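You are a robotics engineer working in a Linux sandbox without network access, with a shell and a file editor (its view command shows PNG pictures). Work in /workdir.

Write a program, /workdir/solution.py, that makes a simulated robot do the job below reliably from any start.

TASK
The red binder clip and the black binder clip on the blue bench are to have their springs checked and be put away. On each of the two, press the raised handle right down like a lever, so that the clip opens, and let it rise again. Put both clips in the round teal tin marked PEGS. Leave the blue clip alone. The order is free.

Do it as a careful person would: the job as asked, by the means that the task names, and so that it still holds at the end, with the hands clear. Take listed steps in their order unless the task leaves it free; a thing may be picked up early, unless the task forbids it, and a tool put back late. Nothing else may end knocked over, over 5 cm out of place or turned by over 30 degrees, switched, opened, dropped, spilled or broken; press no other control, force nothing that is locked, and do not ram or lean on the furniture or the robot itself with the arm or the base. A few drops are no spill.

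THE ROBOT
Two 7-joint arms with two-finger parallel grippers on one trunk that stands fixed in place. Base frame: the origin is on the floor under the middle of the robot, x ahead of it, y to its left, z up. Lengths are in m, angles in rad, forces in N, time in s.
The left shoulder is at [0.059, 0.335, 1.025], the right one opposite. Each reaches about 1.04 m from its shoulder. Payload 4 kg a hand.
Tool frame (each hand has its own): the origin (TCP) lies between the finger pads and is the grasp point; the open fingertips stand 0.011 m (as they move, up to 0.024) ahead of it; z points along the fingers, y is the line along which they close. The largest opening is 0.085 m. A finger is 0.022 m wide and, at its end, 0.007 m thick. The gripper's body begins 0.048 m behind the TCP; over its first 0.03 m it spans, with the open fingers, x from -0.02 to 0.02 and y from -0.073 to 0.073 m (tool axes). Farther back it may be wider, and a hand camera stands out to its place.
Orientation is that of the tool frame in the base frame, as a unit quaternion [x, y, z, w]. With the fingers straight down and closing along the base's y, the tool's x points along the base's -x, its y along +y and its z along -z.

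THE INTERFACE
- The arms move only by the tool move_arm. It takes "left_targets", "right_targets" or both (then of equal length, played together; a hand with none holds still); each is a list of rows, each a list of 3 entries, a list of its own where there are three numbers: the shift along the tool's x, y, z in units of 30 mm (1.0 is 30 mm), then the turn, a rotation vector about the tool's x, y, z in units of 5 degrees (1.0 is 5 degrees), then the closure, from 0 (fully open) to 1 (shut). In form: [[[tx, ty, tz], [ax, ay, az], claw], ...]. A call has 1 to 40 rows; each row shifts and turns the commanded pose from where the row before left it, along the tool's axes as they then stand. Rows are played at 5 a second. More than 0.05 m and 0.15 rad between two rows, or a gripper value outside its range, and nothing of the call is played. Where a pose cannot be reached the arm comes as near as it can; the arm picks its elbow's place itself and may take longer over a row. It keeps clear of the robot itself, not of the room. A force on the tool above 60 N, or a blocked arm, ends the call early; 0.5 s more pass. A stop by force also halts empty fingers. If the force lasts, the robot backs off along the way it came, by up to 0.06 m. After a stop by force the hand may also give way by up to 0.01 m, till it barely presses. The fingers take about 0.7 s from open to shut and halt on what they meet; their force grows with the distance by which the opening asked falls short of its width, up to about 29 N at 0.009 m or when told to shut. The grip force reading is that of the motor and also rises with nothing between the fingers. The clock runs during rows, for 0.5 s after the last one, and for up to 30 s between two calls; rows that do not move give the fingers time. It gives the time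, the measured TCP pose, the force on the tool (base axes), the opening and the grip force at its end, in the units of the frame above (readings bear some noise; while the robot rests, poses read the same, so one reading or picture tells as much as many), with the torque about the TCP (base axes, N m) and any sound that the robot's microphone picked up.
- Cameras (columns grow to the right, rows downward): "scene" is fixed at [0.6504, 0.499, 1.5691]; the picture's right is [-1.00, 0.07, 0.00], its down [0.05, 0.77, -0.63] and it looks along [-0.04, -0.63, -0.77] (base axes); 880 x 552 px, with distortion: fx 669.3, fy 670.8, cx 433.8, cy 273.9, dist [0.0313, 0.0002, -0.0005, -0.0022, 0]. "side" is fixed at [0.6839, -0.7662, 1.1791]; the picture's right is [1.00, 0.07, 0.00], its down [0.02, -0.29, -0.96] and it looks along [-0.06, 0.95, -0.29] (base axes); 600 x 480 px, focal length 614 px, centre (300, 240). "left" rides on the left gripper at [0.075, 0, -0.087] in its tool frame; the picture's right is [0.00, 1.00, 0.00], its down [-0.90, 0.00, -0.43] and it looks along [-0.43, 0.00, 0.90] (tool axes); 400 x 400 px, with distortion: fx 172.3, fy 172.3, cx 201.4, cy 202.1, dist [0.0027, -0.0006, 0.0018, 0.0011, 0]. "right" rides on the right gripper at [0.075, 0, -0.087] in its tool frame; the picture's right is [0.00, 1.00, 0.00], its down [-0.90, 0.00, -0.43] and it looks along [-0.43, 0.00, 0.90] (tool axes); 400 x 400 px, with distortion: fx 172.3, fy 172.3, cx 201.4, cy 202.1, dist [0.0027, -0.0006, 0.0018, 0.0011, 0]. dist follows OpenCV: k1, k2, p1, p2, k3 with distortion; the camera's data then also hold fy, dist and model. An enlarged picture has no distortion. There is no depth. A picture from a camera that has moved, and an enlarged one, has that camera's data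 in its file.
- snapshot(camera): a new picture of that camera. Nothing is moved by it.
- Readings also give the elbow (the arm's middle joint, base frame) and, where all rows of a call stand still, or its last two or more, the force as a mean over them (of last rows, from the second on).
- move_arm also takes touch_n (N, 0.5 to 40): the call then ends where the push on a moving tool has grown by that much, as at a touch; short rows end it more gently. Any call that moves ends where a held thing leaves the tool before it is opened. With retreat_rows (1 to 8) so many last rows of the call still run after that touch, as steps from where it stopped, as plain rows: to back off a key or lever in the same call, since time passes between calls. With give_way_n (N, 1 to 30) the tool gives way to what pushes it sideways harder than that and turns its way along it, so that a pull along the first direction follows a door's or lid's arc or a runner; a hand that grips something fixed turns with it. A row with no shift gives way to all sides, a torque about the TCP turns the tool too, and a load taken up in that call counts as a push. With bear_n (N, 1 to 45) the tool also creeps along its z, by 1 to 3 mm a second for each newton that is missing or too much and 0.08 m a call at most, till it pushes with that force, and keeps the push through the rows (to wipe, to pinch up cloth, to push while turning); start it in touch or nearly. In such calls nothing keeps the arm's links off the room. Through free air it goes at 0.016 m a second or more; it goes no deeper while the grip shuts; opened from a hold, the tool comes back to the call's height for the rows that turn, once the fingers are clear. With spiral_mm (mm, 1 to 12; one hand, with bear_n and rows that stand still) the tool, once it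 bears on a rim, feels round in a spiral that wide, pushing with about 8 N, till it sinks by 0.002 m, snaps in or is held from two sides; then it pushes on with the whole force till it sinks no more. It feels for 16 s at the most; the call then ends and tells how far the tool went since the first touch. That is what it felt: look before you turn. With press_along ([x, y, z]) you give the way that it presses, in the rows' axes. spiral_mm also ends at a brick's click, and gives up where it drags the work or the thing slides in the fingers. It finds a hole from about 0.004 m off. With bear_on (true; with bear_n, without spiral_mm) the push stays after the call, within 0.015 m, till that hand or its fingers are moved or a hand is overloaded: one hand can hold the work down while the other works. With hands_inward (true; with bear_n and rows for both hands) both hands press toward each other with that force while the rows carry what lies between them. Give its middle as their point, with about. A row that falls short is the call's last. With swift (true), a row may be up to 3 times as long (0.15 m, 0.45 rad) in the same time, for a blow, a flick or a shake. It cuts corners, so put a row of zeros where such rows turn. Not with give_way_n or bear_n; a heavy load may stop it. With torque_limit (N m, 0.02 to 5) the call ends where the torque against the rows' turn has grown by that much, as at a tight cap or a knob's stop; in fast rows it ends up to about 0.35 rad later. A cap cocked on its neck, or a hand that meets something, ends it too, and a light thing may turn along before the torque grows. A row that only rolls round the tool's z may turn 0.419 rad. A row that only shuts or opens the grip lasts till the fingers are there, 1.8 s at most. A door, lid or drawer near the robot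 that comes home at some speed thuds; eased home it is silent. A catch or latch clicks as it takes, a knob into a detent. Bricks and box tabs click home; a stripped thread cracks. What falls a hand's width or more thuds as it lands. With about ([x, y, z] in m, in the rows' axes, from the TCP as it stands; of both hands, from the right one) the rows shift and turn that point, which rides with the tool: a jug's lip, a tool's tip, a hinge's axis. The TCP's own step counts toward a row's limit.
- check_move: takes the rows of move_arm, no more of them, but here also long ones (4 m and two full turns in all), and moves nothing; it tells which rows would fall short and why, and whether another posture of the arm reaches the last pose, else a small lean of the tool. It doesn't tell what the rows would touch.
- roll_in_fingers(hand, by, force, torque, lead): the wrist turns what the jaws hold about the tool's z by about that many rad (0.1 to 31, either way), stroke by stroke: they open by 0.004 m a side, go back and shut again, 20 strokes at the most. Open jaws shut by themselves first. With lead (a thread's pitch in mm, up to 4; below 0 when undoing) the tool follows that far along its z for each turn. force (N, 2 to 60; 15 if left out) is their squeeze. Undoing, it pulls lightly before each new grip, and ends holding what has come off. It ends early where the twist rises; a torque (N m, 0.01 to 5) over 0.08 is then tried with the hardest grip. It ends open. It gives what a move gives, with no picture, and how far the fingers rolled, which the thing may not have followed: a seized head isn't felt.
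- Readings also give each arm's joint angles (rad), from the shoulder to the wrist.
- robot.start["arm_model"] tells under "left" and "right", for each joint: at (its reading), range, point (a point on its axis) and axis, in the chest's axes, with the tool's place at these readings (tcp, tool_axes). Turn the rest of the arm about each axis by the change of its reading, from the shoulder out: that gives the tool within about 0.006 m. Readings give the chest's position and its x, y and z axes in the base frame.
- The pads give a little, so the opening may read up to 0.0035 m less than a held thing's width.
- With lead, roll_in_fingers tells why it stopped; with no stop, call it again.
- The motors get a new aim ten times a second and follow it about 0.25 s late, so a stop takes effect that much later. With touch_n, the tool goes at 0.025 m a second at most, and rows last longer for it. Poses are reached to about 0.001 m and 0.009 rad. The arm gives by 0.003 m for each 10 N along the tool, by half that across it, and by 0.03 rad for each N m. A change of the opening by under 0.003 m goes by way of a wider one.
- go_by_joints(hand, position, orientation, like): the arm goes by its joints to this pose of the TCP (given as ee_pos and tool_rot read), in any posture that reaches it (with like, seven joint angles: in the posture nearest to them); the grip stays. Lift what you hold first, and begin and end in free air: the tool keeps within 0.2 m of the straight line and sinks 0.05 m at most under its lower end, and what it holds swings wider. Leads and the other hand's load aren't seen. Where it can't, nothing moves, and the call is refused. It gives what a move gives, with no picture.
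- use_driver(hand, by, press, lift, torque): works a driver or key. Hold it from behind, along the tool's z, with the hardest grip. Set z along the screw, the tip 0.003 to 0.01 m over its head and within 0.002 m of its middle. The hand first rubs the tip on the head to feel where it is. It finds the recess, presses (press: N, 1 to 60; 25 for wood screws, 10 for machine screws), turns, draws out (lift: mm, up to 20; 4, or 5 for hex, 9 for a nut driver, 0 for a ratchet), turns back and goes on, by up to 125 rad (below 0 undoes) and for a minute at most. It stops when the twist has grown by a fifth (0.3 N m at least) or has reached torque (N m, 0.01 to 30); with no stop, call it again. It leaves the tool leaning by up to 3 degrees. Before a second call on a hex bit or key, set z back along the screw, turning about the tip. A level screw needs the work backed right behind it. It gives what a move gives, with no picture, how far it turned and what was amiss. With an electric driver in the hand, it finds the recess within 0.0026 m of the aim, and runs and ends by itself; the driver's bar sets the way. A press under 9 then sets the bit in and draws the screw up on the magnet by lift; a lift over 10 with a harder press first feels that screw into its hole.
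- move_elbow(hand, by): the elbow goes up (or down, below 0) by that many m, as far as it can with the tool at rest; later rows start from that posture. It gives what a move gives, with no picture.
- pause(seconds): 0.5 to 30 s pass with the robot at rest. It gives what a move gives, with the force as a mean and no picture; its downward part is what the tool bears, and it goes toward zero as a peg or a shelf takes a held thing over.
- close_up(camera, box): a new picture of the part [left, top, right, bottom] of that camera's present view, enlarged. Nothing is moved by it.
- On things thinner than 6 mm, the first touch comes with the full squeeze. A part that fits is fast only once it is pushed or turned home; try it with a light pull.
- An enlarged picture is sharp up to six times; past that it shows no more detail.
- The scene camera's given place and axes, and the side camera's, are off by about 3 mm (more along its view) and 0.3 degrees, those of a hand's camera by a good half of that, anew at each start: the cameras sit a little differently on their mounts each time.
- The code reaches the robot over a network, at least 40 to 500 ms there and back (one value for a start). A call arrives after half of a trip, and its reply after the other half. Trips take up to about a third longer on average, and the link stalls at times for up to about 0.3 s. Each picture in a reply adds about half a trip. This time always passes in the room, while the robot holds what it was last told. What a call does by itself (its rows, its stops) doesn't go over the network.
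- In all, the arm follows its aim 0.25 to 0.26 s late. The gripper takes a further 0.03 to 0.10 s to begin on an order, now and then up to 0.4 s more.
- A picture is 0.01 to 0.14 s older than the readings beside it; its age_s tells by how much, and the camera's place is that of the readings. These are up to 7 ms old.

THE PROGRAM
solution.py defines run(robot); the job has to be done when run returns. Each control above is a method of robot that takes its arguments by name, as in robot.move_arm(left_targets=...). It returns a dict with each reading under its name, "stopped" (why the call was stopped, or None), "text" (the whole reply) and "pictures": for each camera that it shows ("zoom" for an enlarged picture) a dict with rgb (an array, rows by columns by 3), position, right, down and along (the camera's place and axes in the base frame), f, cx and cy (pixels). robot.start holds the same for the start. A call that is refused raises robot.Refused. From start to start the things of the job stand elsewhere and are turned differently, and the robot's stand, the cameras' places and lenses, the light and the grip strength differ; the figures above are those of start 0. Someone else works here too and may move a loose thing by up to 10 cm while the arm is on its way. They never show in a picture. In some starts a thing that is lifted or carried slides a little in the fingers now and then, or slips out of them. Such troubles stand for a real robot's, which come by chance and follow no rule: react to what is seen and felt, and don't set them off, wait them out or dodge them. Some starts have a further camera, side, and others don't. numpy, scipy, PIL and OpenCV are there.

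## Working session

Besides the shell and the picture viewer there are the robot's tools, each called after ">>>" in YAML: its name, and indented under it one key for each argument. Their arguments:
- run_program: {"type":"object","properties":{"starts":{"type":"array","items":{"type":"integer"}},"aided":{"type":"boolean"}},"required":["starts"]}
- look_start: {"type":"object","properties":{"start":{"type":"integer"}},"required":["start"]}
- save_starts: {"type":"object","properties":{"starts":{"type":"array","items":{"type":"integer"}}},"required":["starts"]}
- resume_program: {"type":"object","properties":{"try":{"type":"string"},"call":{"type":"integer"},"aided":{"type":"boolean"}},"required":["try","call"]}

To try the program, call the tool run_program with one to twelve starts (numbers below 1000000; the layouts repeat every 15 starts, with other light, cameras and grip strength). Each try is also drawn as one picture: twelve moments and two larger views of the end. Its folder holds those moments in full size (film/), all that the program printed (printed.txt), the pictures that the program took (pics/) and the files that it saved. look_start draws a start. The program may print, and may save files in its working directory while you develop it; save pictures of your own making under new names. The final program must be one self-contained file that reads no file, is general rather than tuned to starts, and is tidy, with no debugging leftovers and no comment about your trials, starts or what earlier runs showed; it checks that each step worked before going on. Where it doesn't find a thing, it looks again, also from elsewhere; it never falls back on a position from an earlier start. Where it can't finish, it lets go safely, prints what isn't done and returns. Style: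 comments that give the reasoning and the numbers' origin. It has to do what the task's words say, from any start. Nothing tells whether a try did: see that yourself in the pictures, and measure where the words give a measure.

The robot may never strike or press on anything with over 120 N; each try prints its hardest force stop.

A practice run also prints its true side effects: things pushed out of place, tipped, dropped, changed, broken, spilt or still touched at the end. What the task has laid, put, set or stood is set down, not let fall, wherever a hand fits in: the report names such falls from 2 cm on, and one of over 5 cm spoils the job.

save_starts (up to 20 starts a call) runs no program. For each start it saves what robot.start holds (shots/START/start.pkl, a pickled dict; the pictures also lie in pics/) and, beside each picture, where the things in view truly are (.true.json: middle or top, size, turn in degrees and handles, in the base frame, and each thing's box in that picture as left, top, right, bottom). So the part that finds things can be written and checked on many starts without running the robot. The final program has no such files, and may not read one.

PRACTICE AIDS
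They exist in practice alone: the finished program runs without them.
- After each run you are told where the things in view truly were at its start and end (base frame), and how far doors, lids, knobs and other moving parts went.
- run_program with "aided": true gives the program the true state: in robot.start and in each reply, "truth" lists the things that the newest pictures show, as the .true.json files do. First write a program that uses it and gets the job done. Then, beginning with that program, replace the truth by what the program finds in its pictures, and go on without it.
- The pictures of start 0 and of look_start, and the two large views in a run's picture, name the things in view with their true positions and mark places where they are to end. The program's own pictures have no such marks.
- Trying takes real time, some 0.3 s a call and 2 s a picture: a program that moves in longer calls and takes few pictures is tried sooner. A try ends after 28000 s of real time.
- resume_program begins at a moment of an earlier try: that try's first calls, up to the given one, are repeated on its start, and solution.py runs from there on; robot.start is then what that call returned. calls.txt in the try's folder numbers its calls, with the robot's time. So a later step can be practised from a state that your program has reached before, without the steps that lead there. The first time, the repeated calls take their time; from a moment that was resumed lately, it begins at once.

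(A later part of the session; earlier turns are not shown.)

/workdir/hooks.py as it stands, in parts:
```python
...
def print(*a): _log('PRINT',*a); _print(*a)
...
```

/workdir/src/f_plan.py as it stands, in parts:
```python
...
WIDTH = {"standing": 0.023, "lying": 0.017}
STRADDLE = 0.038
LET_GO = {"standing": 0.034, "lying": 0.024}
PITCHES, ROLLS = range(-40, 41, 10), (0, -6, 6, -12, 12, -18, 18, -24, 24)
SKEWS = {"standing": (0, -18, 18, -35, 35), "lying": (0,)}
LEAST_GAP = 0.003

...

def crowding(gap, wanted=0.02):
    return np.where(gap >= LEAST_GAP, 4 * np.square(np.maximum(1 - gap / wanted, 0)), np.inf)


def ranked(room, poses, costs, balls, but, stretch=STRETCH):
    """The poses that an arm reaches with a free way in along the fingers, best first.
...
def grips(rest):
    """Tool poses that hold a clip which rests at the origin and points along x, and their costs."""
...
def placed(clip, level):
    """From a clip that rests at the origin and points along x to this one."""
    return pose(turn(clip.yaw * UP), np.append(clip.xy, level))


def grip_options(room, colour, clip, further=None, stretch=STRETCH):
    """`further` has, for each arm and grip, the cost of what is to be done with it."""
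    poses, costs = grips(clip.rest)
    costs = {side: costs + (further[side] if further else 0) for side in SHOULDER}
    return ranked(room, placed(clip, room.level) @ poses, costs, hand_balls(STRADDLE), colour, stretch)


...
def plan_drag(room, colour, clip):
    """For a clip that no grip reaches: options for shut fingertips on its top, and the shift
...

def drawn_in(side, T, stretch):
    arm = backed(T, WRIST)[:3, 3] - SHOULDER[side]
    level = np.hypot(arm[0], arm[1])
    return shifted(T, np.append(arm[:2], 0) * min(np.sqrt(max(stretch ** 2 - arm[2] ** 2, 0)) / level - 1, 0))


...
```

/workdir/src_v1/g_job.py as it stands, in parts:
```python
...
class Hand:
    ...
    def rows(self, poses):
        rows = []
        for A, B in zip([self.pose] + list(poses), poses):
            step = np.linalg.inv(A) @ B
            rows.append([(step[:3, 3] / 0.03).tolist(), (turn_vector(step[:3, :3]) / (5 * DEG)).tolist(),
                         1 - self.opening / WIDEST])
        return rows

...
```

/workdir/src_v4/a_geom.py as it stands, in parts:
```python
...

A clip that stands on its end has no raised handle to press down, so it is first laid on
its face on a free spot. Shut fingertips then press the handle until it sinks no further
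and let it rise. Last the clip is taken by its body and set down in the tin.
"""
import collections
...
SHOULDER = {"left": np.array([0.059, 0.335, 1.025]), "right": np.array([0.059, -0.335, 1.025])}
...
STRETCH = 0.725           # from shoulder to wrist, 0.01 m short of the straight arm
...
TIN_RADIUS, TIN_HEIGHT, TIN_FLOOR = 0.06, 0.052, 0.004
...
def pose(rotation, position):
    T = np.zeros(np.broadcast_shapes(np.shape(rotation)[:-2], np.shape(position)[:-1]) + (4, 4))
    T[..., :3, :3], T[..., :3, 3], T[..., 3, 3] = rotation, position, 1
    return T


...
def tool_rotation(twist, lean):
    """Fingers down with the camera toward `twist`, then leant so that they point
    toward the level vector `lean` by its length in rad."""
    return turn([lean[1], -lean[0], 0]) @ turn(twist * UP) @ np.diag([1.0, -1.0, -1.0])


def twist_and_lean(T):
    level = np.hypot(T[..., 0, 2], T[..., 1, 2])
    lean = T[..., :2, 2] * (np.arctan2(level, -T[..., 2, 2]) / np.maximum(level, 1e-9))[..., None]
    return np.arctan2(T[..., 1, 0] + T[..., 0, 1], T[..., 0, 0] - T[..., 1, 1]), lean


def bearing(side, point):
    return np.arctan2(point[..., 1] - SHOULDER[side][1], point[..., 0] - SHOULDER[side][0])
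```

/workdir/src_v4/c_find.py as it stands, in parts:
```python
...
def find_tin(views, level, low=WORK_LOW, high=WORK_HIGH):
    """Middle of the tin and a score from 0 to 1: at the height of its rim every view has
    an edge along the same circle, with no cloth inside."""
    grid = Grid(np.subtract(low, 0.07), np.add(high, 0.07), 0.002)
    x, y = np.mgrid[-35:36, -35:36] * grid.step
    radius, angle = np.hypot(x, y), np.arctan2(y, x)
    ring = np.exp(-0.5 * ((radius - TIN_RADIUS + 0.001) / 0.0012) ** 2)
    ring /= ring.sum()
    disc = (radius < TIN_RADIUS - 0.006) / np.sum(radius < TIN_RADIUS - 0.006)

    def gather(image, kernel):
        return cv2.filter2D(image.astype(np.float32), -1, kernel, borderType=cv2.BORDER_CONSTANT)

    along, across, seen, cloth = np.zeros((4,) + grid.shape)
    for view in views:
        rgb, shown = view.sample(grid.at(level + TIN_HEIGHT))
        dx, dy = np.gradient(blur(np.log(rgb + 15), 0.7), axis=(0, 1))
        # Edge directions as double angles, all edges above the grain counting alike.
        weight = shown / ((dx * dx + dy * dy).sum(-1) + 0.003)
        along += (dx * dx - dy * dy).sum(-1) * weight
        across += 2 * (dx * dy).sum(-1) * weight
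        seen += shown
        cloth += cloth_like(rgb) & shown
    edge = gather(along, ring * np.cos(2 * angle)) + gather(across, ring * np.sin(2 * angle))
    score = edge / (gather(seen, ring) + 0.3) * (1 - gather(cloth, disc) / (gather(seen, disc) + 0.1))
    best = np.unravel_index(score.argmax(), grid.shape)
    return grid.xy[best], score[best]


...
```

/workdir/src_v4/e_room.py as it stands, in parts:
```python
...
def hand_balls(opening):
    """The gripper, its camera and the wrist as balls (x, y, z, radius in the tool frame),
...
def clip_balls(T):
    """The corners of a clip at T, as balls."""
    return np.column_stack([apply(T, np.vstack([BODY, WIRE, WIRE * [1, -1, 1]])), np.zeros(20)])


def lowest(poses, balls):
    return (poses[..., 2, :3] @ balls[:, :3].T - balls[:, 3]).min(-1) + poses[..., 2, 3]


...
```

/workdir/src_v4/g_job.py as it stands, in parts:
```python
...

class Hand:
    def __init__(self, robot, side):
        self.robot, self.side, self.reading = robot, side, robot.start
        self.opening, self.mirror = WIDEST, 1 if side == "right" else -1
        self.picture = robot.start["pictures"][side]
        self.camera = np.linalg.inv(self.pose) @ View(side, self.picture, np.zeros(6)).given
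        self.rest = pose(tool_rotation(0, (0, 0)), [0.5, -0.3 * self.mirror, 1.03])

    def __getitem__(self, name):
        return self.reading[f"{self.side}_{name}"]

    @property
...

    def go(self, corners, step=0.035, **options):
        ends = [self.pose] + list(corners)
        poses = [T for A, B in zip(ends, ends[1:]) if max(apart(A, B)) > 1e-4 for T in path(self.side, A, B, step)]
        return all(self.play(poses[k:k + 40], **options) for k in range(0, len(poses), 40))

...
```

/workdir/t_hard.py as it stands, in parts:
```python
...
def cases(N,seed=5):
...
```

```bash
cd /workdir && cat t_hard.py dev.py && cat > t_hard3.py <<'EOF'
from t_hard import *
def use(sk):
    SKEWS['standing']=sk; grips.cache_clear()
tot=collections.Counter()
hard=[]
use((0,))
for k,b,r,c in cases(150):
    tot['all']+=1
    if not grip_options(r,c,r.clips[c],stretch=STRETCH+0.005): hard.append((k,b,r,c))
res={}
for n,sk in (('18',(-18,18)),('25',(-25,25)),('35',(-35,35))):
    use(sk)
    res[n]=[len(grip_options(r,c,r.clips[c],stretch=STRETCH+0.005)) for k,b,r,c in hard]
for i,(k,b,r,c) in enumerate(hard):
    print(k,c,np.round(r.clips[c].xy,2),{n:res[n][i] for n in res},'drag',len(plan_drag(r,c,r.clips[c])[0]))
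print(tot)
EOF
timeout 550 python3 t_hard3.py
```

```text
from t_plan import *
import sys
def cases(N,seed=5):
    rng=np.random.default_rng(seed); rooms={k:room_of(k) for k in range(15)}
    for n in range(N):
        k=n%15; r=rooms[k]; b=r.clips['blue'].xy-[0.6008,-0.0576]
        for c in ('black','red'): r.clips.pop(c,None)
        r.tin=np.array([2.,2.])
        while True:
            tin=b+rng.uniform((0.65,-0.17),(0.94,0.07))
            if tin[0]<1.0 and r.gaps(np.append(tin,r.level+0.025)[None])[0]>0.085: break
        r.tin=tin
        for c,box in (('black',((0.64,-0.21),(0.83,-0.08))),('red',((0.64,-0.03),(0.85,0.16)))):
            while True:
                xy=b+rng.uniform(*box)
                if r.gaps(np.append(xy,r.level+0.005)[None])[0]>0.03 and np.linalg.norm(xy-r.tin)>0.105 and xy[0]<0.93: break
            r.clips[c]=Clip('standing',xy,rng.uniform(-np.pi,np.pi))
        for c in ('black','red'): yield k,b,r,c
if __name__=='__main__':
    # the real layouts, for comparison
    for k in range(15):
        r=room_of(k); o=[]
        for c in ('black','red'):
            cl=r.clips[c]; o.append('%s gap %.0f tin %.0f far %.2f'%(c[0],1000*r.gaps(np.append(cl.xy,r.level+0.005)[None],c)[0],1000*np.linalg.norm(cl.xy-r.tin),min(np.linalg.norm(cl.xy-s[:2]) for s in SHOULDER.values())))
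        print(k,o)
    n=bad=0
    for k,b,r,c in cases(150):
        cl=r.clips[c]; n+=1
        if grip_options(r,c,cl,stretch=STRETCH+0.005): continue
        bad+=1
        P=placed(cl,r.level)@grips('standing')[0]
        ok=np.isfinite(np.minimum(*[strain(s,P,STRETCH+0.005) for s in SHOULDER]))
        gap=max([r.clearance(np.array([backed(T,by) for by in (0,0.023,0.046,0.07)]),hand_balls(STRADDLE),c).min() for T in P[ok]],default=np.nan)
        print(k,c[0],np.round(cl.xy-b,2),'far %.2f'%min(np.linalg.norm(cl.xy-s[:2]) for s in SHOULDER.values()),'tin %.0f'%(1000*np.linalg.norm(cl.xy-r.tin)),'bottle %.0f'%(1000*np.linalg.norm(cl.xy-b-[0.79,0.192])),'reach',ok.sum(),'gap %.0f'%(1000*gap),'drag',len(plan_drag(r,c,cl)[0]),flush=True)
    print(bad,n)
import glob,pickle,sys,time
import numpy as np
def load(parts):
    ns={}
    for f in sorted(glob.glob('/workdir/src/*.py')):
        if f.split('/')[-1][0] in parts: exec(compile(open(f).read(),f,'exec'),ns)
    return ns
def datasets():
    for f in sorted(glob.glob('/workdir/runs/009_*/data.pkl')):
        yield int(f.split('start')[1].split('/')[0]),pickle.load(open(f,'rb'))
def survey(ns,s,D,ks=(0,1,2,3,6,7,8,9)):
    z,mounts=pickle.load(open('/workdir/cal.pkl','rb'))[s]
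    V=ns['View']
    return z,mounts,[V('scene',D['start']['scene'],mounts['scene'])]+[V(side,p,mounts[side]) for k,(side,T,p) in enumerate(D['survey']) if k in ks]
def tin_truth(D): return np.array([t for tt in D['truth'] if tt for t in tt if t['name']=='peg tin'][0]['centre'][:2])
def draw(ns,view,T,half=90,out=None):
    import cv2
    im=np.ascontiguousarray((255*(view.rgb/255)**0.7).astype(np.uint8)[:,:,::-1])
    c=view.project(T[:3,3])[0]; k=2.0
    sc=view.focal[0]/view.rays(T[:3,3])[2]; z=4000/sc
    M=np.column_stack([z*np.eye(2),125-z*c]); im=cv2.warpAffine(im,M,(250,250))
    for (p,n,w),col in zip(ns['clip_marks'](view,T),((0,255,255),(0,0,255),(255,0,255))):
        for q,ww in zip(p,w):
            if ww>0: x,y=np.rint((q-c)*z+125).astype(int); cv2.circle(im,(int(x),int(y)),1,col,-1)
    return im
def surveys(ns,starts=None):
    import os
    for f in sorted(glob.glob('/workdir/runs/010_*/data.pkl')):
        s=int(f.split('start')[1].split('/')[0])
        if starts and s not in starts: continue
        D=pickle.load(open(f,'rb')); V=ns['View']; cf=f.replace('data','cal')
        z,mounts=pickle.load(open(cf,'rb')) if os.path.exists(cf) else (None,{k:np.zeros(6) for k in ('left','right','scene')})
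        views=[V('scene',D['start']['scene'],mounts['scene'])]+[V(side,p,mounts[side]) for side,T,p in D['survey']]
        if z is None:
            t=time.time(); z=ns['calibrate'](views,mounts,0.76); print(s,'z %.4f t %.1f'%(z,time.time()-t)); pickle.dump((z,mounts),open(cf,'wb'))
        yield s,D,z,mounts,views
def pic(f):
    import json,cv2
    d=json.load(open(f.replace('.png','.json'))); d['rgb']=cv2.imread(f)[:,:,::-1]; return d
def layout_truth(s):
    import json
    out={}; things=[t for f in glob.glob('/workdir/shots/%d/pics/*.true.json'%(s%15)) for t in json.load(open(f))['things']]
    for t in things:
        if 'clip handle' in t['name']:
            bs=[b for b in things if b['name']=='binder clip' and np.hypot(*np.subtract(b['centre'],t['centre'])[:2])<0.02]
            if bs:
                b=bs[0]; y=np.radians(b['yaw']); R=np.array([[np.cos(y),-np.sin(y)],[np.sin(y),np.cos(y)]])
                out[t['name'].split()[0]]=(np.array(b['centre'][:2])+R@[0.0066,-0.0032],y)
        ref={'lid':(0.79,0.192),'stiffener bottle':(0.79,0.192),'pin tin':(0.73,0.318),'ribbon roll':(0.662,0.228),'black fabric weight':(0.612,0.29),'nozzle cap':(0.765,0.25),'floral fabric piece':(0.711,-0.474)}
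        if t['name'] in ref: out['blue']=(np.array(t['centre'][:2])-ref[t['name']]+[0.604-0.0032,-0.051-0.0066],-np.pi/2)
        if t['name']=='peg tin': out['tin']=(np.array(t['centre'][:2]),0)
    return out
def run_survey(ns,d):
    import os
    cf=d+'/cal.pkl'; V=ns['View']
    z,mounts=pickle.load(open(cf,'rb')) if os.path.exists(cf) else (None,{k:np.zeros(6) for k in ('left','right','scene')})
    fs=[f for f in sorted(glob.glob(d+'/pics/*.png')) if '/000_' not in f]
    n=[k for k,f in enumerate(fs) if 'zoom' in f][0]
    views=[V(c,pic(f),mounts[c]) for f in fs[:n] for c in [f.split('_')[-1][:-4]]]
    if z is None:
        z=ns['calibrate'](views,mounts,0.76); pickle.dump((z,mounts),open(cf,'wb'))
    return z,mounts,views
def all_surveys(ns,pattern='0[1-9][0-9]'):
    import os
    for s,D,z,mounts,views in surveys(ns): yield '010_start%d'%s,s,z,mounts,views
    for d in sorted(glob.glob('/workdir/runs/%s_start*'%pattern)):
        if os.path.exists(d+'/log.txt') and glob.glob(d+'/pics/*zoom.png') and d.split('/')[-1]>'012':
            yield (d.split('/')[-1],int(d.split('start')[1]))+run_survey(ns,d)
6 red [0.88 0.16] {'18': 4, '25': 2, '35': 3} drag 12
7 red [0.65 0.25] {'18': 112, '25': 104, '35': 98} drag 200
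11 red [0.7  0.24] {'18': 69, '25': 74, '35': 77} drag 183
8 black [ 0.8  -0.13] {'18': 66, '25': 73, '35': 94} drag 147
14 red [0.77 0.08] {'18': 96, '25': 95, '35': 86} drag 219
7 red [0.65 0.25] {'18': 112, '25': 104, '35': 98} drag 200
4 red [0.66 0.04] {'18': 198, '25': 213, '35': 215} drag 325
8 red [0.77 0.12] {'18': 104, '25': 90, '35': 105} drag 167
10 red [0.72 0.16] {'18': 179, '25': 178, '35': 150} drag 266
11 black [ 0.85 -0.03] {'18': 52, '25': 53, '35': 35} drag 76
14 red [0.77 0.08] {'18': 96, '25': 95, '35': 86} drag 219
6 black [ 0.87 -0.05] {'18': 38, '25': 39, '35': 42} drag 65
11 red [0.7  0.24] {'18': 69, '25': 74, '35': 77} drag 183
2 red [0.73 0.11] {'18': 129, '25': 111, '35': 109} drag 244
7 red [0.65 0.25] {'18': 112, '25': 104, '35': 98} drag 200
11 red [0.7  0.24] {'18': 69, '25': 74, '35': 77} drag 183
12 black [ 0.89 -0.08] {'18': 0, '25': 2, '35': 2} drag 24
14 black [ 0.77 -0.08] {'18': 152, '25': 147, '35': 134} drag 219
14 red [0.77 0.08] {'18': 96, '25': 95, '35': 86} drag 219
5 red [0.88 0.21] {'18': 0, '25': 0, '35': 0} drag 0
12 black [ 0.89 -0.08] {'18': 0, '25': 2, '35': 2} drag 24
Counter({'all': 300})
```

```bash
cd /workdir && cat > t_hard3.py <<'EOF'
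from t_hard import *
def make(sk):
    SKEWS['standing']=sk; grips.cache_clear(); return grips('standing')
V={n:make(sk) for n,sk in (('18',(-18,18)),('25',(-25,25)),('35',(-35,35)))}
make((0,))
for k,b,r,c in cases(150):
    cl=r.clips[c]
    if grip_options(r,c,cl,stretch=STRETCH+0.005): continue
    print(k,c,np.round(cl.xy,2),{n:len(ranked(r,placed(cl,r.level)@P,dict.fromkeys(SHOULDER,C),hand_balls(STRADDLE),c,STRETCH+0.005)) for n,(P,C) in V.items()},'drag',len(plan_drag(r,c,cl)[0]),flush=True)
EOF
timeout 550 python3 t_hard3.py
```

```text
6 red [0.89 0.2 ] {'18': 0, '25': 0, '35': 0} drag 3
7 red [0.83 0.24] {'18': 0, '25': 4, '35': 7} drag 22
11 red [0.86 0.16] {'18': 5, '25': 10, '35': 14} drag 27
8 black [ 0.87 -0.05] {'18': 0, '25': 3, '35': 1} drag 0
14 red [0.9  0.09] {'18': 3, '25': 7, '35': 12} drag 15
7 red [0.79 0.19] {'18': 9, '25': 17, '35': 31} drag 96
4 red [0.82 0.14] {'18': 2, '25': 4, '35': 10} drag 26
8 red [0.9  0.18] {'18': 1, '25': 1, '35': 0} drag 10
10 red [0.9  0.17] {'18': 1, '25': 1, '35': 2} drag 0
11 black [ 0.88 -0.07] {'18': 0, '25': 2, '35': 2} drag 19
14 red [0.87 0.08] {'18': 0, '25': 0, '35': 1} drag 16
6 black [ 0.87 -0.08] {'18': 1, '25': 0, '35': 0} drag 35
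11 red [0.85 0.22] {'18': 3, '25': 4, '35': 13} drag 13
2 red [0.82 0.19] {'18': 3, '25': 2, '35': 1} drag 39
7 red [0.77 0.2 ] {'18': 13, '25': 19, '35': 23} drag 103
11 red [0.87 0.17] {'18': 0, '25': 1, '35': 4} drag 11
12 black [ 0.9  -0.16] {'18': 0, '25': 0, '35': 2} drag 17
14 black [ 0.91 -0.2 ] {'18': 12, '25': 20, '35': 26} drag 28
14 red [0.9  0.14] {'18': 0, '25': 0, '35': 0} drag 13
5 red [0.88 0.21] {'18': 0, '25': 0, '35': 0} drag 0
12 black [ 0.89 -0.08] {'18': 0, '25': 2, '35': 2} drag 24
```

```bash
cd /workdir && grep -c '>> drag' runs/*/log.txt | grep -v ':0'; cat faults.py faults2.py | head -120
```

```text
runs/020_start45/log.txt:1
runs/020_start53/log.txt:1
runs/020_start56/log.txt:1


# ---- development faults (own tests of the recovery)
_F={}
_rng=np.random.default_rng()
_release=release
def release(held,rest):
    if rest=='standing' and _F.get('flip'):
        T = pose(turn([0, 12 * DEG, 0]) @ turn([40 * DEG, 0, 0]), [-CORE[0], 0.003, 0]) @ np.linalg.inv(held)
        return shifted(T, (0.0025 - lowest(T, np.vstack([hand_balls(LET_GO[rest]), clip_balls(held)]))) * UP)
    return _release(held,rest)
_lay=Job.lay
def _lay2(s,colour,to_tin):
    todo=_PLAN[colour]
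    if todo and todo[0]=='drag':
        r=s.drag(colour); todo.pop(0); return r
    _F['flip']=bool(todo and todo[0]=='flip'); _F['slip']=(todo.pop(0) if todo and todo[0]=='sliplay' else None)
    _lay(s,colour,to_tin)
    if _F['flip']: todo.pop(0)
Job.lay=_lay2
_stow=Job.stow
def _stow2(s,colour,option):
    todo=_PLAN[colour]
    if todo and todo[0]=='drag':
        r=s.drag(colour); todo.pop(0); return r
    if todo and todo[0] in('slipstow','back'): _F['slip']=todo.pop(0)
    return _stow(s,colour,option)
Job.stow=_stow2
_go=Hand.go
def _go2(s,corners,step=0.035,**k):
    if step==0.02 and _F.get('slip'):
        what=_F.pop('slip')
        ends=[s.pose]+list(corners); P=[T for A,B in zip(ends,ends[1:]) if max(apart(A,B))>1e-4 for T in path(s.side,A,B,step)]
        s.play(P[:max(1,int(len(P)*_rng.uniform(0.3,0.85)))][:40])
        _log('FAULT',what,_short(s.pose))
        if what!='back':
            o=s.opening; s.fingers(0.05); s.fingers(o)
        return False
    return _go(s,corners,step,**k)
Hand.go=_go2


# ---- development faults: the program's belief is shifted, as if the thing had been moved
_rng=np.random.default_rng()
_step=Job.step
def _step2(s,colour):
    todo=_PLAN[colour]; c=s.room.clips[colour]
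    stage='lay' if c.rest=='standing' else 'stow' if colour in s.checked else 'press'
    if todo and todo[0][0]==stage:
        d=todo.pop(0)[1]
        for _ in range(50):
            xy=c.xy+d*heading(_rng.uniform(0,7))
            if bench_spots(s.room,np.append(xy,s.room.level)[None],colour)[2][0]<1.5: break
        s.room.clips[colour]=Clip(c.rest,xy,c.yaw+_rng.normal(0,0.3)); _log('FAULT move',stage,d)
    return _step(s,colour)
Job.step=_step2
_totin=Job.to_tin
def _totin2(s,colour):
    todo=_PLAN[colour]
    if s.load and todo and todo[0][0]=='tin':
        s.room.tin=s.room.tin+todo.pop(0)[1]*heading(_rng.uniform(0.8,5.4)); s.reach_in=None; _log('FAULT tin',s.room.tin)
    return _totin(s,colour)
Job.to_tin=_totin2
_PLAN={'black':[('lay',0.08),('press',0.02),('tin',0.08)],'red':[('lay',0.03),('stow',0.05),('tin',0.03)]}
```

```bash
cd /workdir && for r in 020_start45 020_start53 020_start56; do echo == $r; grep -A22 '>> drag' runs/$r/log.txt | cut -c1-170; done; for r in 027_start62 027_start69; do echo == $r; grep -B8 -A6 PRINT runs/$r/log.txt | head -30| cut -c1-170; done
```

```text
== 020_start45
>> drag (red)
     #192 l 8 [0.7339 0.1725 0.8777 tw0 ln0,-0] w38.5 F1  
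     #193 zoom  clip[0.735, 0.164, 0.772] y149 t0 tin[0.841, -0.037] clip[0.863, -0.03, 0.776] y21 t90 clip[0.604, -0.001, 0.772] y-90 t0
   fit_clip () = (0.7076 standing(0.7313,0.1709,149) 0.4286 0.0571) 0.7s
     #194 l 3 [0.7340 0.1725 0.8773 tw0 ln0,-0] w0.2 F1  
     #195 l 9 [0.7308 0.1706 0.8346 tw-1 ln0,0] w0.2 F1 {'touch_n': 3} 
     #196 l 10 [0.7313 0.1699 0.8087 tw-1 ln0,0] w0.2 F1 {'touch_n': 3} 
     #197 l 1 [0.7321 0.1715 0.8089 tw-0 ln-0,-0] w0.2 F2 {'touch_n': 3} 
   lower ([0.7313 0.1709 0.8075 tw-0 ln0,0] [-0. -0. -1.]) = 0.0014 0.0s
     #198 l 10 [0.7319 0.1712 0.8087 tw-0 ln-0,-0] w0.2 F6 {'bear_n': 4} 
     #199 l 10 [0.6797 0.1419 0.8045 tw-0 ln0,-0] w0.2 F1 {'bear_n': 4} 
     #200 l 11 [0.6792 0.1419 0.8523 tw-0 ln0,-0] w0.2 F1  
     #201 l 3 [0.6791 0.1418 0.8522 tw-0 ln-0,-0] w38.0 F0  
     #203 zoom  clip[0.705, 0.152, 0.764] y129 t90 tin[0.841, -0.037] clip[0.863, -0.03, 0.776] y21 t90 clip[0.604, -0.001, 0.772] y-90 t0
   fit_clip () = (0.6895 lying(0.7008,0.1583,129) 0.5353 0.0209) 0.8s
   find_tin () = ([ 0.842 -0.036] 0.7030) 0.1s
>> press (red opt(0.4 left [0.7145 0.1413 0.8071 tw-141 ln-3,3]))
     #205 l 12 [0.7176 0.1382 0.8762 tw-141 ln-2,3] w38.0 F2  
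     #206 zoom  clip[0.705, 0.152, 0.764] y129 t90 tin[0.841, -0.037] clip[0.863, -0.03, 0.776] y21 t90 clip[0.604, -0.001, 0.772] y-90 t0
   fit_clip () = (0.6986 lying(0.7013,0.1594,128) 0.5464 0.0243) 0.7s
     #207 l 3 [0.7172 0.1380 0.8754 tw-141 ln-3,3] w0.2 F0  
     #208 l 8 [0.7152 0.1425 0.8408 tw-142 ln-2,3] w0.2 F1 {'touch_n': 3} 
     #209 l 10 [0.7142 0.1414 0.8107 tw-142 ln-3,3] w0.2 F1 {'touch_n': 3} 
== 020_start53
>> drag (red)
     #164 l 6 [0.7163 0.1466 0.8800 tw-30 ln0,-0] w38.0 F1  
     #165 zoom  clip[0.714, 0.153, 0.772] y-35 t0 tin[0.848, -0.042] clip[0.847, -0.05, 0.768] y-155 t90 clip[0.654, -0.001, 0.772] y-90 t0
   fit_clip () = (0.6485 standing(0.7165,0.1461,-35) 0.4903 0.0977) 0.7s
     #166 l 3 [0.7163 0.1468 0.8797 tw-30 ln0,0] w0.0 F1  
     #167 l 9 [0.7178 0.1455 0.8363 tw-29 ln0,-0] w0.0 F1 {'touch_n': 3} 
     #168 l 10 [0.7159 0.1453 0.8087 tw-29 ln0,-0] w0.0 F2 {'touch_n': 3} 
   lower ([0.7165 0.1461 0.8085 tw-29 ln0,0] [-0. -0. -1.]) = 0.00021 0.0s
     #169 l 10 [0.7160 0.1453 0.8087 tw-29 ln0,-0] w0.0 F3 {'bear_n': 4} 
     #170 l 10 [0.6647 0.1756 0.8073 tw-29 ln0,-0] w0.0 F1 {'bear_n': 4} 
     #171 l 10 [0.6637 0.1749 0.8573 tw-29 ln0,-0] w0.0 F0  
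     #172 l 3 [0.6637 0.1749 0.8573 tw-29 ln0,-0] w37.7 F0  
     #174 zoom  clip[0.689, 0.169, 0.772] y-35 t14 tin[0.848, -0.042] clip[0.847, -0.05, 0.768] y-155 t90 clip[0.654, -0.001, 0.772] y-90 t0
   fit_clip () = (0.5714 standing(0.6883,0.1629,-35) 0.4424 0.0636) 0.8s
     #176 zoom  clip[0.689, 0.169, 0.772] y-35 t14 tin[0.848, -0.042] clip[0.847, -0.05, 0.768] y-155 t90 clip[0.654, -0.001, 0.772] y-90 t0
   fit_clip () = (0.6135 standing(0.6901,0.1633,-32) 0.4261 0.0590) 0.7s
   find_tin () = ([ 0.848 -0.042] 0.6688) 0.1s
>> lay (red dict)
   plan_laying () = (opt(0.5 left [0.6642 0.1795 0.7927 tw-32 ln17,-11]) lying(0.7050,0.1650,60)) 0.5s
     #178 l 8 [0.6438 0.1907 0.8580 tw-32 ln17,-10] w37.7 F1  
     #179 zoom  clip[0.689, 0.169, 0.772] y-35 t14 tin[0.848, -0.042] clip[0.847, -0.05, 0.768] y-155 t90 clip[0.654, -0.001, 0.772] y-90 t0
   fit_clip () = (0.7234 standing(0.6898,0.1617,-35) 0.4243 0.0945) 0.7s
     #180 l 9 [0.6554 0.1856 0.8198 tw-35 ln17,-12] w37.7 F1 {'touch_n': 3} 
== 020_start56
>> drag (red)
     #225 l 7 [0.7164 0.2422 0.8791 tw-60 ln0,-0] w38.1 F0  
     #226 zoom  clip[0.721, 0.249, 0.772] y-96 t0 tin[0.815, 0.024] clip[0.835, 0.036, 0.768] y26 t90 clip[0.654, 0.049, 0.772] y-90 t0
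   fit_clip () = (0.6147 standing(0.7154,0.2425,-95) 0.4769 0.0402) 0.9s
     #227 l 3 [0.7166 0.2418 0.8796 tw-60 ln0,0] w0.1 F1  
     #228 l 9 [0.7153 0.2421 0.8364 tw-61 ln-0,0] w0.1 F1 {'touch_n': 3} 
     #229 l 9 [0.7146 0.2422 0.8095 tw-61 ln-0,0] w0.1 F0 {'touch_n': 3} 
   lower ([0.7154 0.2425 0.8096 tw-61 ln0,0] [-0. -0. -1.]) = -0.00008 0.0s
     #230 l 10 [0.7153 0.2420 0.8090 tw-61 ln-0,0] w0.1 F4 {'bear_n': 4} 
     #231 l 10 [0.6631 0.2113 0.7950 tw-62 ln-0,0] w0.1 F1 {'bear_n': 4} 
     #232 l 10 [0.6632 0.2121 0.8435 tw-61 ln-0,0] w0.1 F1  
     #233 l 3 [0.6631 0.2122 0.8430 tw-61 ln-0,0] w38.0 F1  
     #235 zoom  clip[0.694, 0.245, 0.772] y-71 t180 tin[0.815, 0.024] clip[0.835, 0.036, 0.768] y26 t90 clip[0.654, 0.049, 0.772] y-90 t0
   fit_clip () = (0.2916 standing(0.6778,0.1942,155) -0.2171 -0.1560) 0.9s
     #237 zoom  clip[0.694, 0.245, 0.772] y-71 t180 tin[0.815, 0.024] clip[0.835, 0.036, 0.768] y26 t90 clip[0.654, 0.049, 0.772] y-90 t0
   fit_clip () = (0.7036 standing(0.6996,0.2387,-71) 0.4035 0.0559) 0.8s
   find_tin () = ([0.816 0.024] 0.6656) 0.1s
>> lay (red dict)
   plan_laying () = (opt(1.2 left [0.6934 0.2571 0.7934 tw109 ln-3,9]) lying(0.7050,0.2100,120)) 0.1s
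     #239 l 11 [0.6968 0.2432 0.8616 tw109 ln-3,10] w38.0 F1  
     #240 zoom  clip[0.694, 0.245, 0.772] y-71 t180 tin[0.815, 0.024] clip[0.835, 0.036, 0.768] y26 t90 clip[0.654, 0.049, 0.772] y-90 t0
   fit_clip () = (0.7260 standing(0.7003,0.2393,-71) 0.4733 0.0476) 0.7s
     #241 l 9 [0.6961 0.2547 0.8218 tw109 ln-3,10] w38.0 F1 {'touch_n': 3} 
== 027_start62
     #71 zoom  clip[0.834, 0.127, 0.772] y-24 t0 tin[0.652, -0.109] clip[0.653, 0.108, 0.764] y-124 t90 clip[0.604, -0.001, 0.772] y-90 t0
   fit_clip () = (0.7498 standing(0.8373,0.1200,-23) 0.4454 0.0663) 1.1s
     #72 l 9 [0.7953 0.1220 0.8194 tw12 ln29,6] w38.1 F1 {'touch_n': 3} 
     #73 l 10 [0.8105 0.1246 0.7945 tw12 ln29,6] w38.1 F1 {'touch_n': 3} 
   lower ([0.8092 0.1247 0.7947 tw12 ln29,6]) = -0.00076 0.0s
     #74 l 3 [0.8089 0.1243 0.7906 tw12 ln29,6] w16.2 F0  stopped in row 3 (left hand): the held thing left the tool; the commanded pose is now the measured one
     #75 l 3 [0.8087 0.1242 0.7915 tw12 ln29,6] w38.5 F1  
     #76 l 5 [0.7756 0.1174 0.8553 tw12 ln29,6] w38.5 F1  
PRINT The grip on the red clip missed.
   find_tin () = ([ 0.652 -0.106] 0.6925) 0.1s
>> lay (red dict)
   plan_laying () = (opt(10.6 left [0.8092 0.1247 0.7947 tw12 ln29,6]) lying(0.7200,0.1650,90)) 0.9s
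     #79 l 11 [0.7771 0.1169 0.8560 tw12 ln29,6] w38.5 F1  
     #80 zoom  clip[0.891, -0.045, 0.772] y45 t90 tin[0.652, -0.109] clip[0.653, 0.108, 0.764] y-124 t90 clip[0.604, -0.001, 0.772] y-90 t0
   fit_clip () = (0.3001 standing(0.8301,0.1478,-82) -0.1424 -0.0053) 1.3s
     #82 zoom  clip[0.891, -0.045, 0.772] y45 t90 tin[0.652, -0.109] clip[0.653, 0.108, 0.764] y-124 t90 clip[0.604, -0.001, 0.772] y-90 t0
   fit_clip () = (0.2062 lying(0.8239,0.1476,130) -0.1428 -0.1107) 1.0s
PRINT The red clip is not where it was.
   find_tin () = ([ 0.652 -0.106] 0.6921) 0.1s
>> survey ()
   calibrate () = 0.7616 7.0s
   find_tin () = ([ 0.652 -0.106] 0.8628) 1.7s
     #121 zoom  clip[0.891, -0.045, 0.772] y45 t90 tin[0.652, -0.109] clip[0.653, 0.108, 0.764] y-124 t90 clip[0.604, -0.001, 0.772] y-90 t0
   fit_clip () = (0.6821 lying(0.8934,-0.0403,44) 0.5198 0.0166) 1.2s
--
     #136 r 3 [0.7044 0.0601 0.7993 tw0 ln30,0] w24.4 F1  
     #137 r 11 [0.6684 0.0593 0.8608 tw0 ln30,0] w24.4 F1  
     #138 r 3 [0.6684 0.0596 0.8603 tw0 ln30,0] w38.5 F1  
   find_tin () = ([ 0.654 -0.106] 0.5129) 0.1s
     #141 l 14 [0.7064 0.0581 0.8788 tw-90 ln4,-0] w38.5 F1  
== 027_start69
     #52 zoom  clip[0.835, 0.124, 0.772] y-112 t0 tin[0.871, -0.04] clip[0.75, -0.088, 0.772] y121 t0 clip[0.604, -0.001, 0.772] y-90 t0
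   fit_clip () = (0.7048 standing(0.7490,-0.0813,122) -0.0837 0.0649) 0.9s
     #53 r 9 [0.7347 -0.0914 0.8148 tw-25 ln30,-7] w37.7 F0 {'touch_n': 3} 
     #54 r 1 [0.7333 -0.0921 0.8161 tw-25 ln30,-7] w37.7 F1 {'touch_n': 3} 
     #55 r 10 [0.7461 -0.0932 0.7918 tw-25 ln29,-7] w37.7 F1 {'touch_n': 3} 
   lower ([0.7473 -0.0940 0.7918 tw-25 ln30,-7]) = 0.00065 0.0s
     #56 r 3 [0.7464 -0.0926 0.7938 tw-25 ln30,-7] w18.7 F2  
     #57 r 3 [0.7401 -0.0924 0.8044 tw-25 ln29,-7] w15.9 F1  stopped in row 3 (right hand): the held thing left the tool; the commanded pose is now the measured one
PRINT The clip slipped out of the fingers.
>> put_back ()
     #58 r 3 [0.7402 -0.0924 0.8045 tw-25 ln29,-7] w34.0 F1  
     #59 r 10 [0.7056 -0.0846 0.8647 tw-25 ln29,-7] w34.0 F1  
     #60 r 3 [0.7054 -0.0845 0.8649 tw-25 ln29,-7] w38.1 F0  
   find_tin () = ([ 0.872 -0.04 ] 0.7165) 0.1s
>> survey ()
--
     #136 l 3 [0.6837 0.0612 0.7954 tw-129 ln11,-53] w34.6 F1  
     #137 l 13 [0.6692 0.0365 0.8497 tw-129 ln11,-53] w34.6 F1  
     #138 l 3 [0.6693 0.0365 0.8499 tw-129 ln11,-53] w38.4 F0  
   find_tin () = ([ 0.872 -0.04 ] 0.7186) 0.1s
     #140 l 23 [0.6759 0.0358 0.8760 tw-30 ln2,3] w38.4 F0  
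     #141 zoom  clip[0.687, 0.053, 0.764] y60 t90 tin[0.871, -0.04] clip[0.717, -0.096, 0.764] y88 t90 clip[0.604, -0.001, 0.772] y-90 t0
   fit_clip () = (0.7037 lying(0.6885,0.0599,61) 0.4569 0.0180) 1.3s
   find_tin () = ([ 0.872 -0.04 ] 0.7148) 0.1s
PRINT The black clip: spring NOT checked, in the tin.
PRINT The red clip: spring NOT checked, in the tin.
```

```bash
cd /workdir && cp -r src src_skew && cp src_v4/*.py src/ && python3 - <<'EOF'
import re
def sub(f,a,b):
    s=open(f).read(); assert s.count(a)==1,(f,a,s.count(a)); open(f,'w').write(s.replace(a,b))
sub('src/a_geom.py','''A clip that stands on its end has no raised handle to press down, so it is first laid on
its face on a free spot. Shut fingertips then press the handle until it sinks no further
and let it rise. Last the clip is taken by its body and set down in the tin.
''','''Both hand cameras first look the bench over for the tin, the clips and what is in the way.
A clip that stands on its end has no raised handle to press down, so it is laid on its face
on a free spot. Shut fingertips then press the raised handle down to its stop and let it
rise. Last the clip is taken by that handle, set down in the tin and looked for there.
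Each step starts from a fresh look, and one that does not work out is tried another way.
''')
sub('src/c_find.py','''    disc = (radius < TIN_RADIUS - 0.006) / np.sum(radius < TIN_RADIUS - 0.006)
''','''    inside = (radius < TIN_RADIUS - 0.006) / np.sum(radius < TIN_RADIUS - 0.006)
''')
sub('src/c_find.py','gather(cloth, disc) / (gather(seen, disc) + 0.1)','gather(cloth, inside) / (gather(seen, inside) + 0.1)')
EOF
./build.sh final; awk 'length>120{print FILENAME":"FNR": "length": "$0}' src/*.py; python3 -m pyflakes solution.py 2>&1 | head; python3 - <<'EOF'
import ast,re
s=open('/workdir/solution.py').read(); t=ast.parse(s)
names=set()
for n in ast.walk(t):
    if isinstance(n,(ast.FunctionDef,ast.ClassDef)): names.add(n.name)
    if isinstance(n,ast.Name) and isinstance(n.ctx,ast.Store): names.add(n.id)
    if isinstance(n,ast.Attribute) and isinstance(n.ctx,ast.Store): names.add(n.attr)
    if isinstance(n,ast.arg): names.add(n.arg)
print([n for n in names if len(re.findall(r'\b%s\b'%n,s))<2])
EOF
```

```text
1404 solution.py
src/e_room.py:23: 122:     cloth &= (blue > 120) | ((hue < np.percentile(hue[cloth], 30) + 0.07) & (blue > 0.6 * np.percentile(blue[cloth], 20)))
src/f_plan.py:103: 123:     return ranked(room, placed(clip, room.level) @ poses, dict.fromkeys(SHOULDER, costs), hand_balls(0.0), colour, stretch)
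src/g_job.py:226: 122:         balls = hand_balls(STRADDLE) if held is None else np.vstack([hand_balls(hand["gripper_width"]), clip_balls(held)])
python3.13: No module named pyflakes
['run', '__getitem__']
```

```bash
cd /workdir && python3 - <<'EOF'
def sub(f,a,b):
    s=open(f).read(); assert s.count(a)==1,(f,a,s.count(a)); open(f,'w').write(s.replace(a,b))
sub('src/e_room.py','''    cloth &= (blue > 120) | ((hue < np.percentile(hue[cloth], 30) + 0.07) & (blue > 0.6 * np.percentile(blue[cloth], 20)))
''','''    shaded = (hue < np.percentile(hue[cloth], 30) + 0.07) & (blue > 0.6 * np.percentile(blue[cloth], 20))
    cloth &= (blue > 120) | shaded
''')
sub('src/f_plan.py','''    return ranked(room, placed(clip, room.level) @ poses, dict.fromkeys(SHOULDER, costs), hand_balls(0.0), colour, stretch)
''','''    costs = dict.fromkeys(SHOULDER, costs)
    return ranked(room, placed(clip, room.level) @ poses, costs, hand_balls(0.0), colour, stretch)
''')
sub('src/g_job.py','''        balls = hand_balls(STRADDLE) if held is None else np.vstack([hand_balls(hand["gripper_width"]), clip_balls(held)])
''','''        balls = hand_balls(STRADDLE)
        if held is not None:
            balls = np.vstack([hand_balls(hand["gripper_width"]), clip_balls(held)])
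''')
sub('src/f_plan.py','''STRADDLE = 0.038
LET_GO = {"standing": 0.034, "lying": 0.024}
PITCHES, ROLLS = range(-40, 41, 10), (0, -6, 6, -12, 12, -18, 18, -24, 24)
LEAST_GAP = 0.003
''','''STRADDLE = 0.038          # the opening on the way in: 7 mm to spare beside each handle
LET_GO = {"standing": 0.034, "lying": 0.024}       # just frees the clip, as the tin has little room
# Degrees by which a hand may lean, along the clip and across it, to reach far or past a neighbour.
PITCHES, ROLLS = range(-40, 41, 10), (0, -6, 6, -12, 12, -18, 18, -24, 24)
LEAST_GAP = 0.003         # about the error of a place seen plus that of a pose reached
''')
sub('src/f_plan.py','''def crowding(gap, wanted=0.02):
''','''def crowding(gap, wanted=0.02):
    """A cost that grows as a gap falls short of the wanted one."""
''')
sub('src/f_plan.py','''def drawn_in(side, T, stretch):
''','''def drawn_in(side, T, stretch):
    """T, moved level toward the shoulder if its wrist is farther out than `stretch`."""
''')
sub('src/e_room.py','''def lowest(poses, balls):
''','''def lowest(poses, balls):
    """The height of the lowest point of the balls, for each tool pose."""
''')
sub('src/a_geom.py','''def twist_and_lean(T):
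''','''def twist_and_lean(T):
    """The inverse of tool_rotation."""
''')
sub('src/a_geom.py','''def bearing(side, point):
''','''def bearing(side, point):
    """The level direction from that arm's shoulder to the point."""
''')
sub('src/g_job.py','''class Hand:
    def __init__''','''class Hand:
    """One arm, moved by absolute poses. Indexing gives its latest reading of that name."""

    def __init__''')
sub('src/g_job.py','''    def go(self, corners, step=0.035, **options):
''','''    def go(self, corners, step=0.035, **options):
        """Through the corners in rows of `step`, which sets the speed; a call takes 40 rows."""
''')
EOF
./build.sh final; awk 'length>120{print FILENAME":"FNR": "length": "$0}' src/*.py; grep -n -i -E 'trial|start [0-9]|run [0-9]|debug|truth|open\(|pickle|earlier' solution.py; cp -r src src_v5; cp solution.py sol_final1.py
```

```text
1417 solution.py
1101:        """The clip near xy, if one view shows it clearly or two agree on it, earlier sights included."""
```

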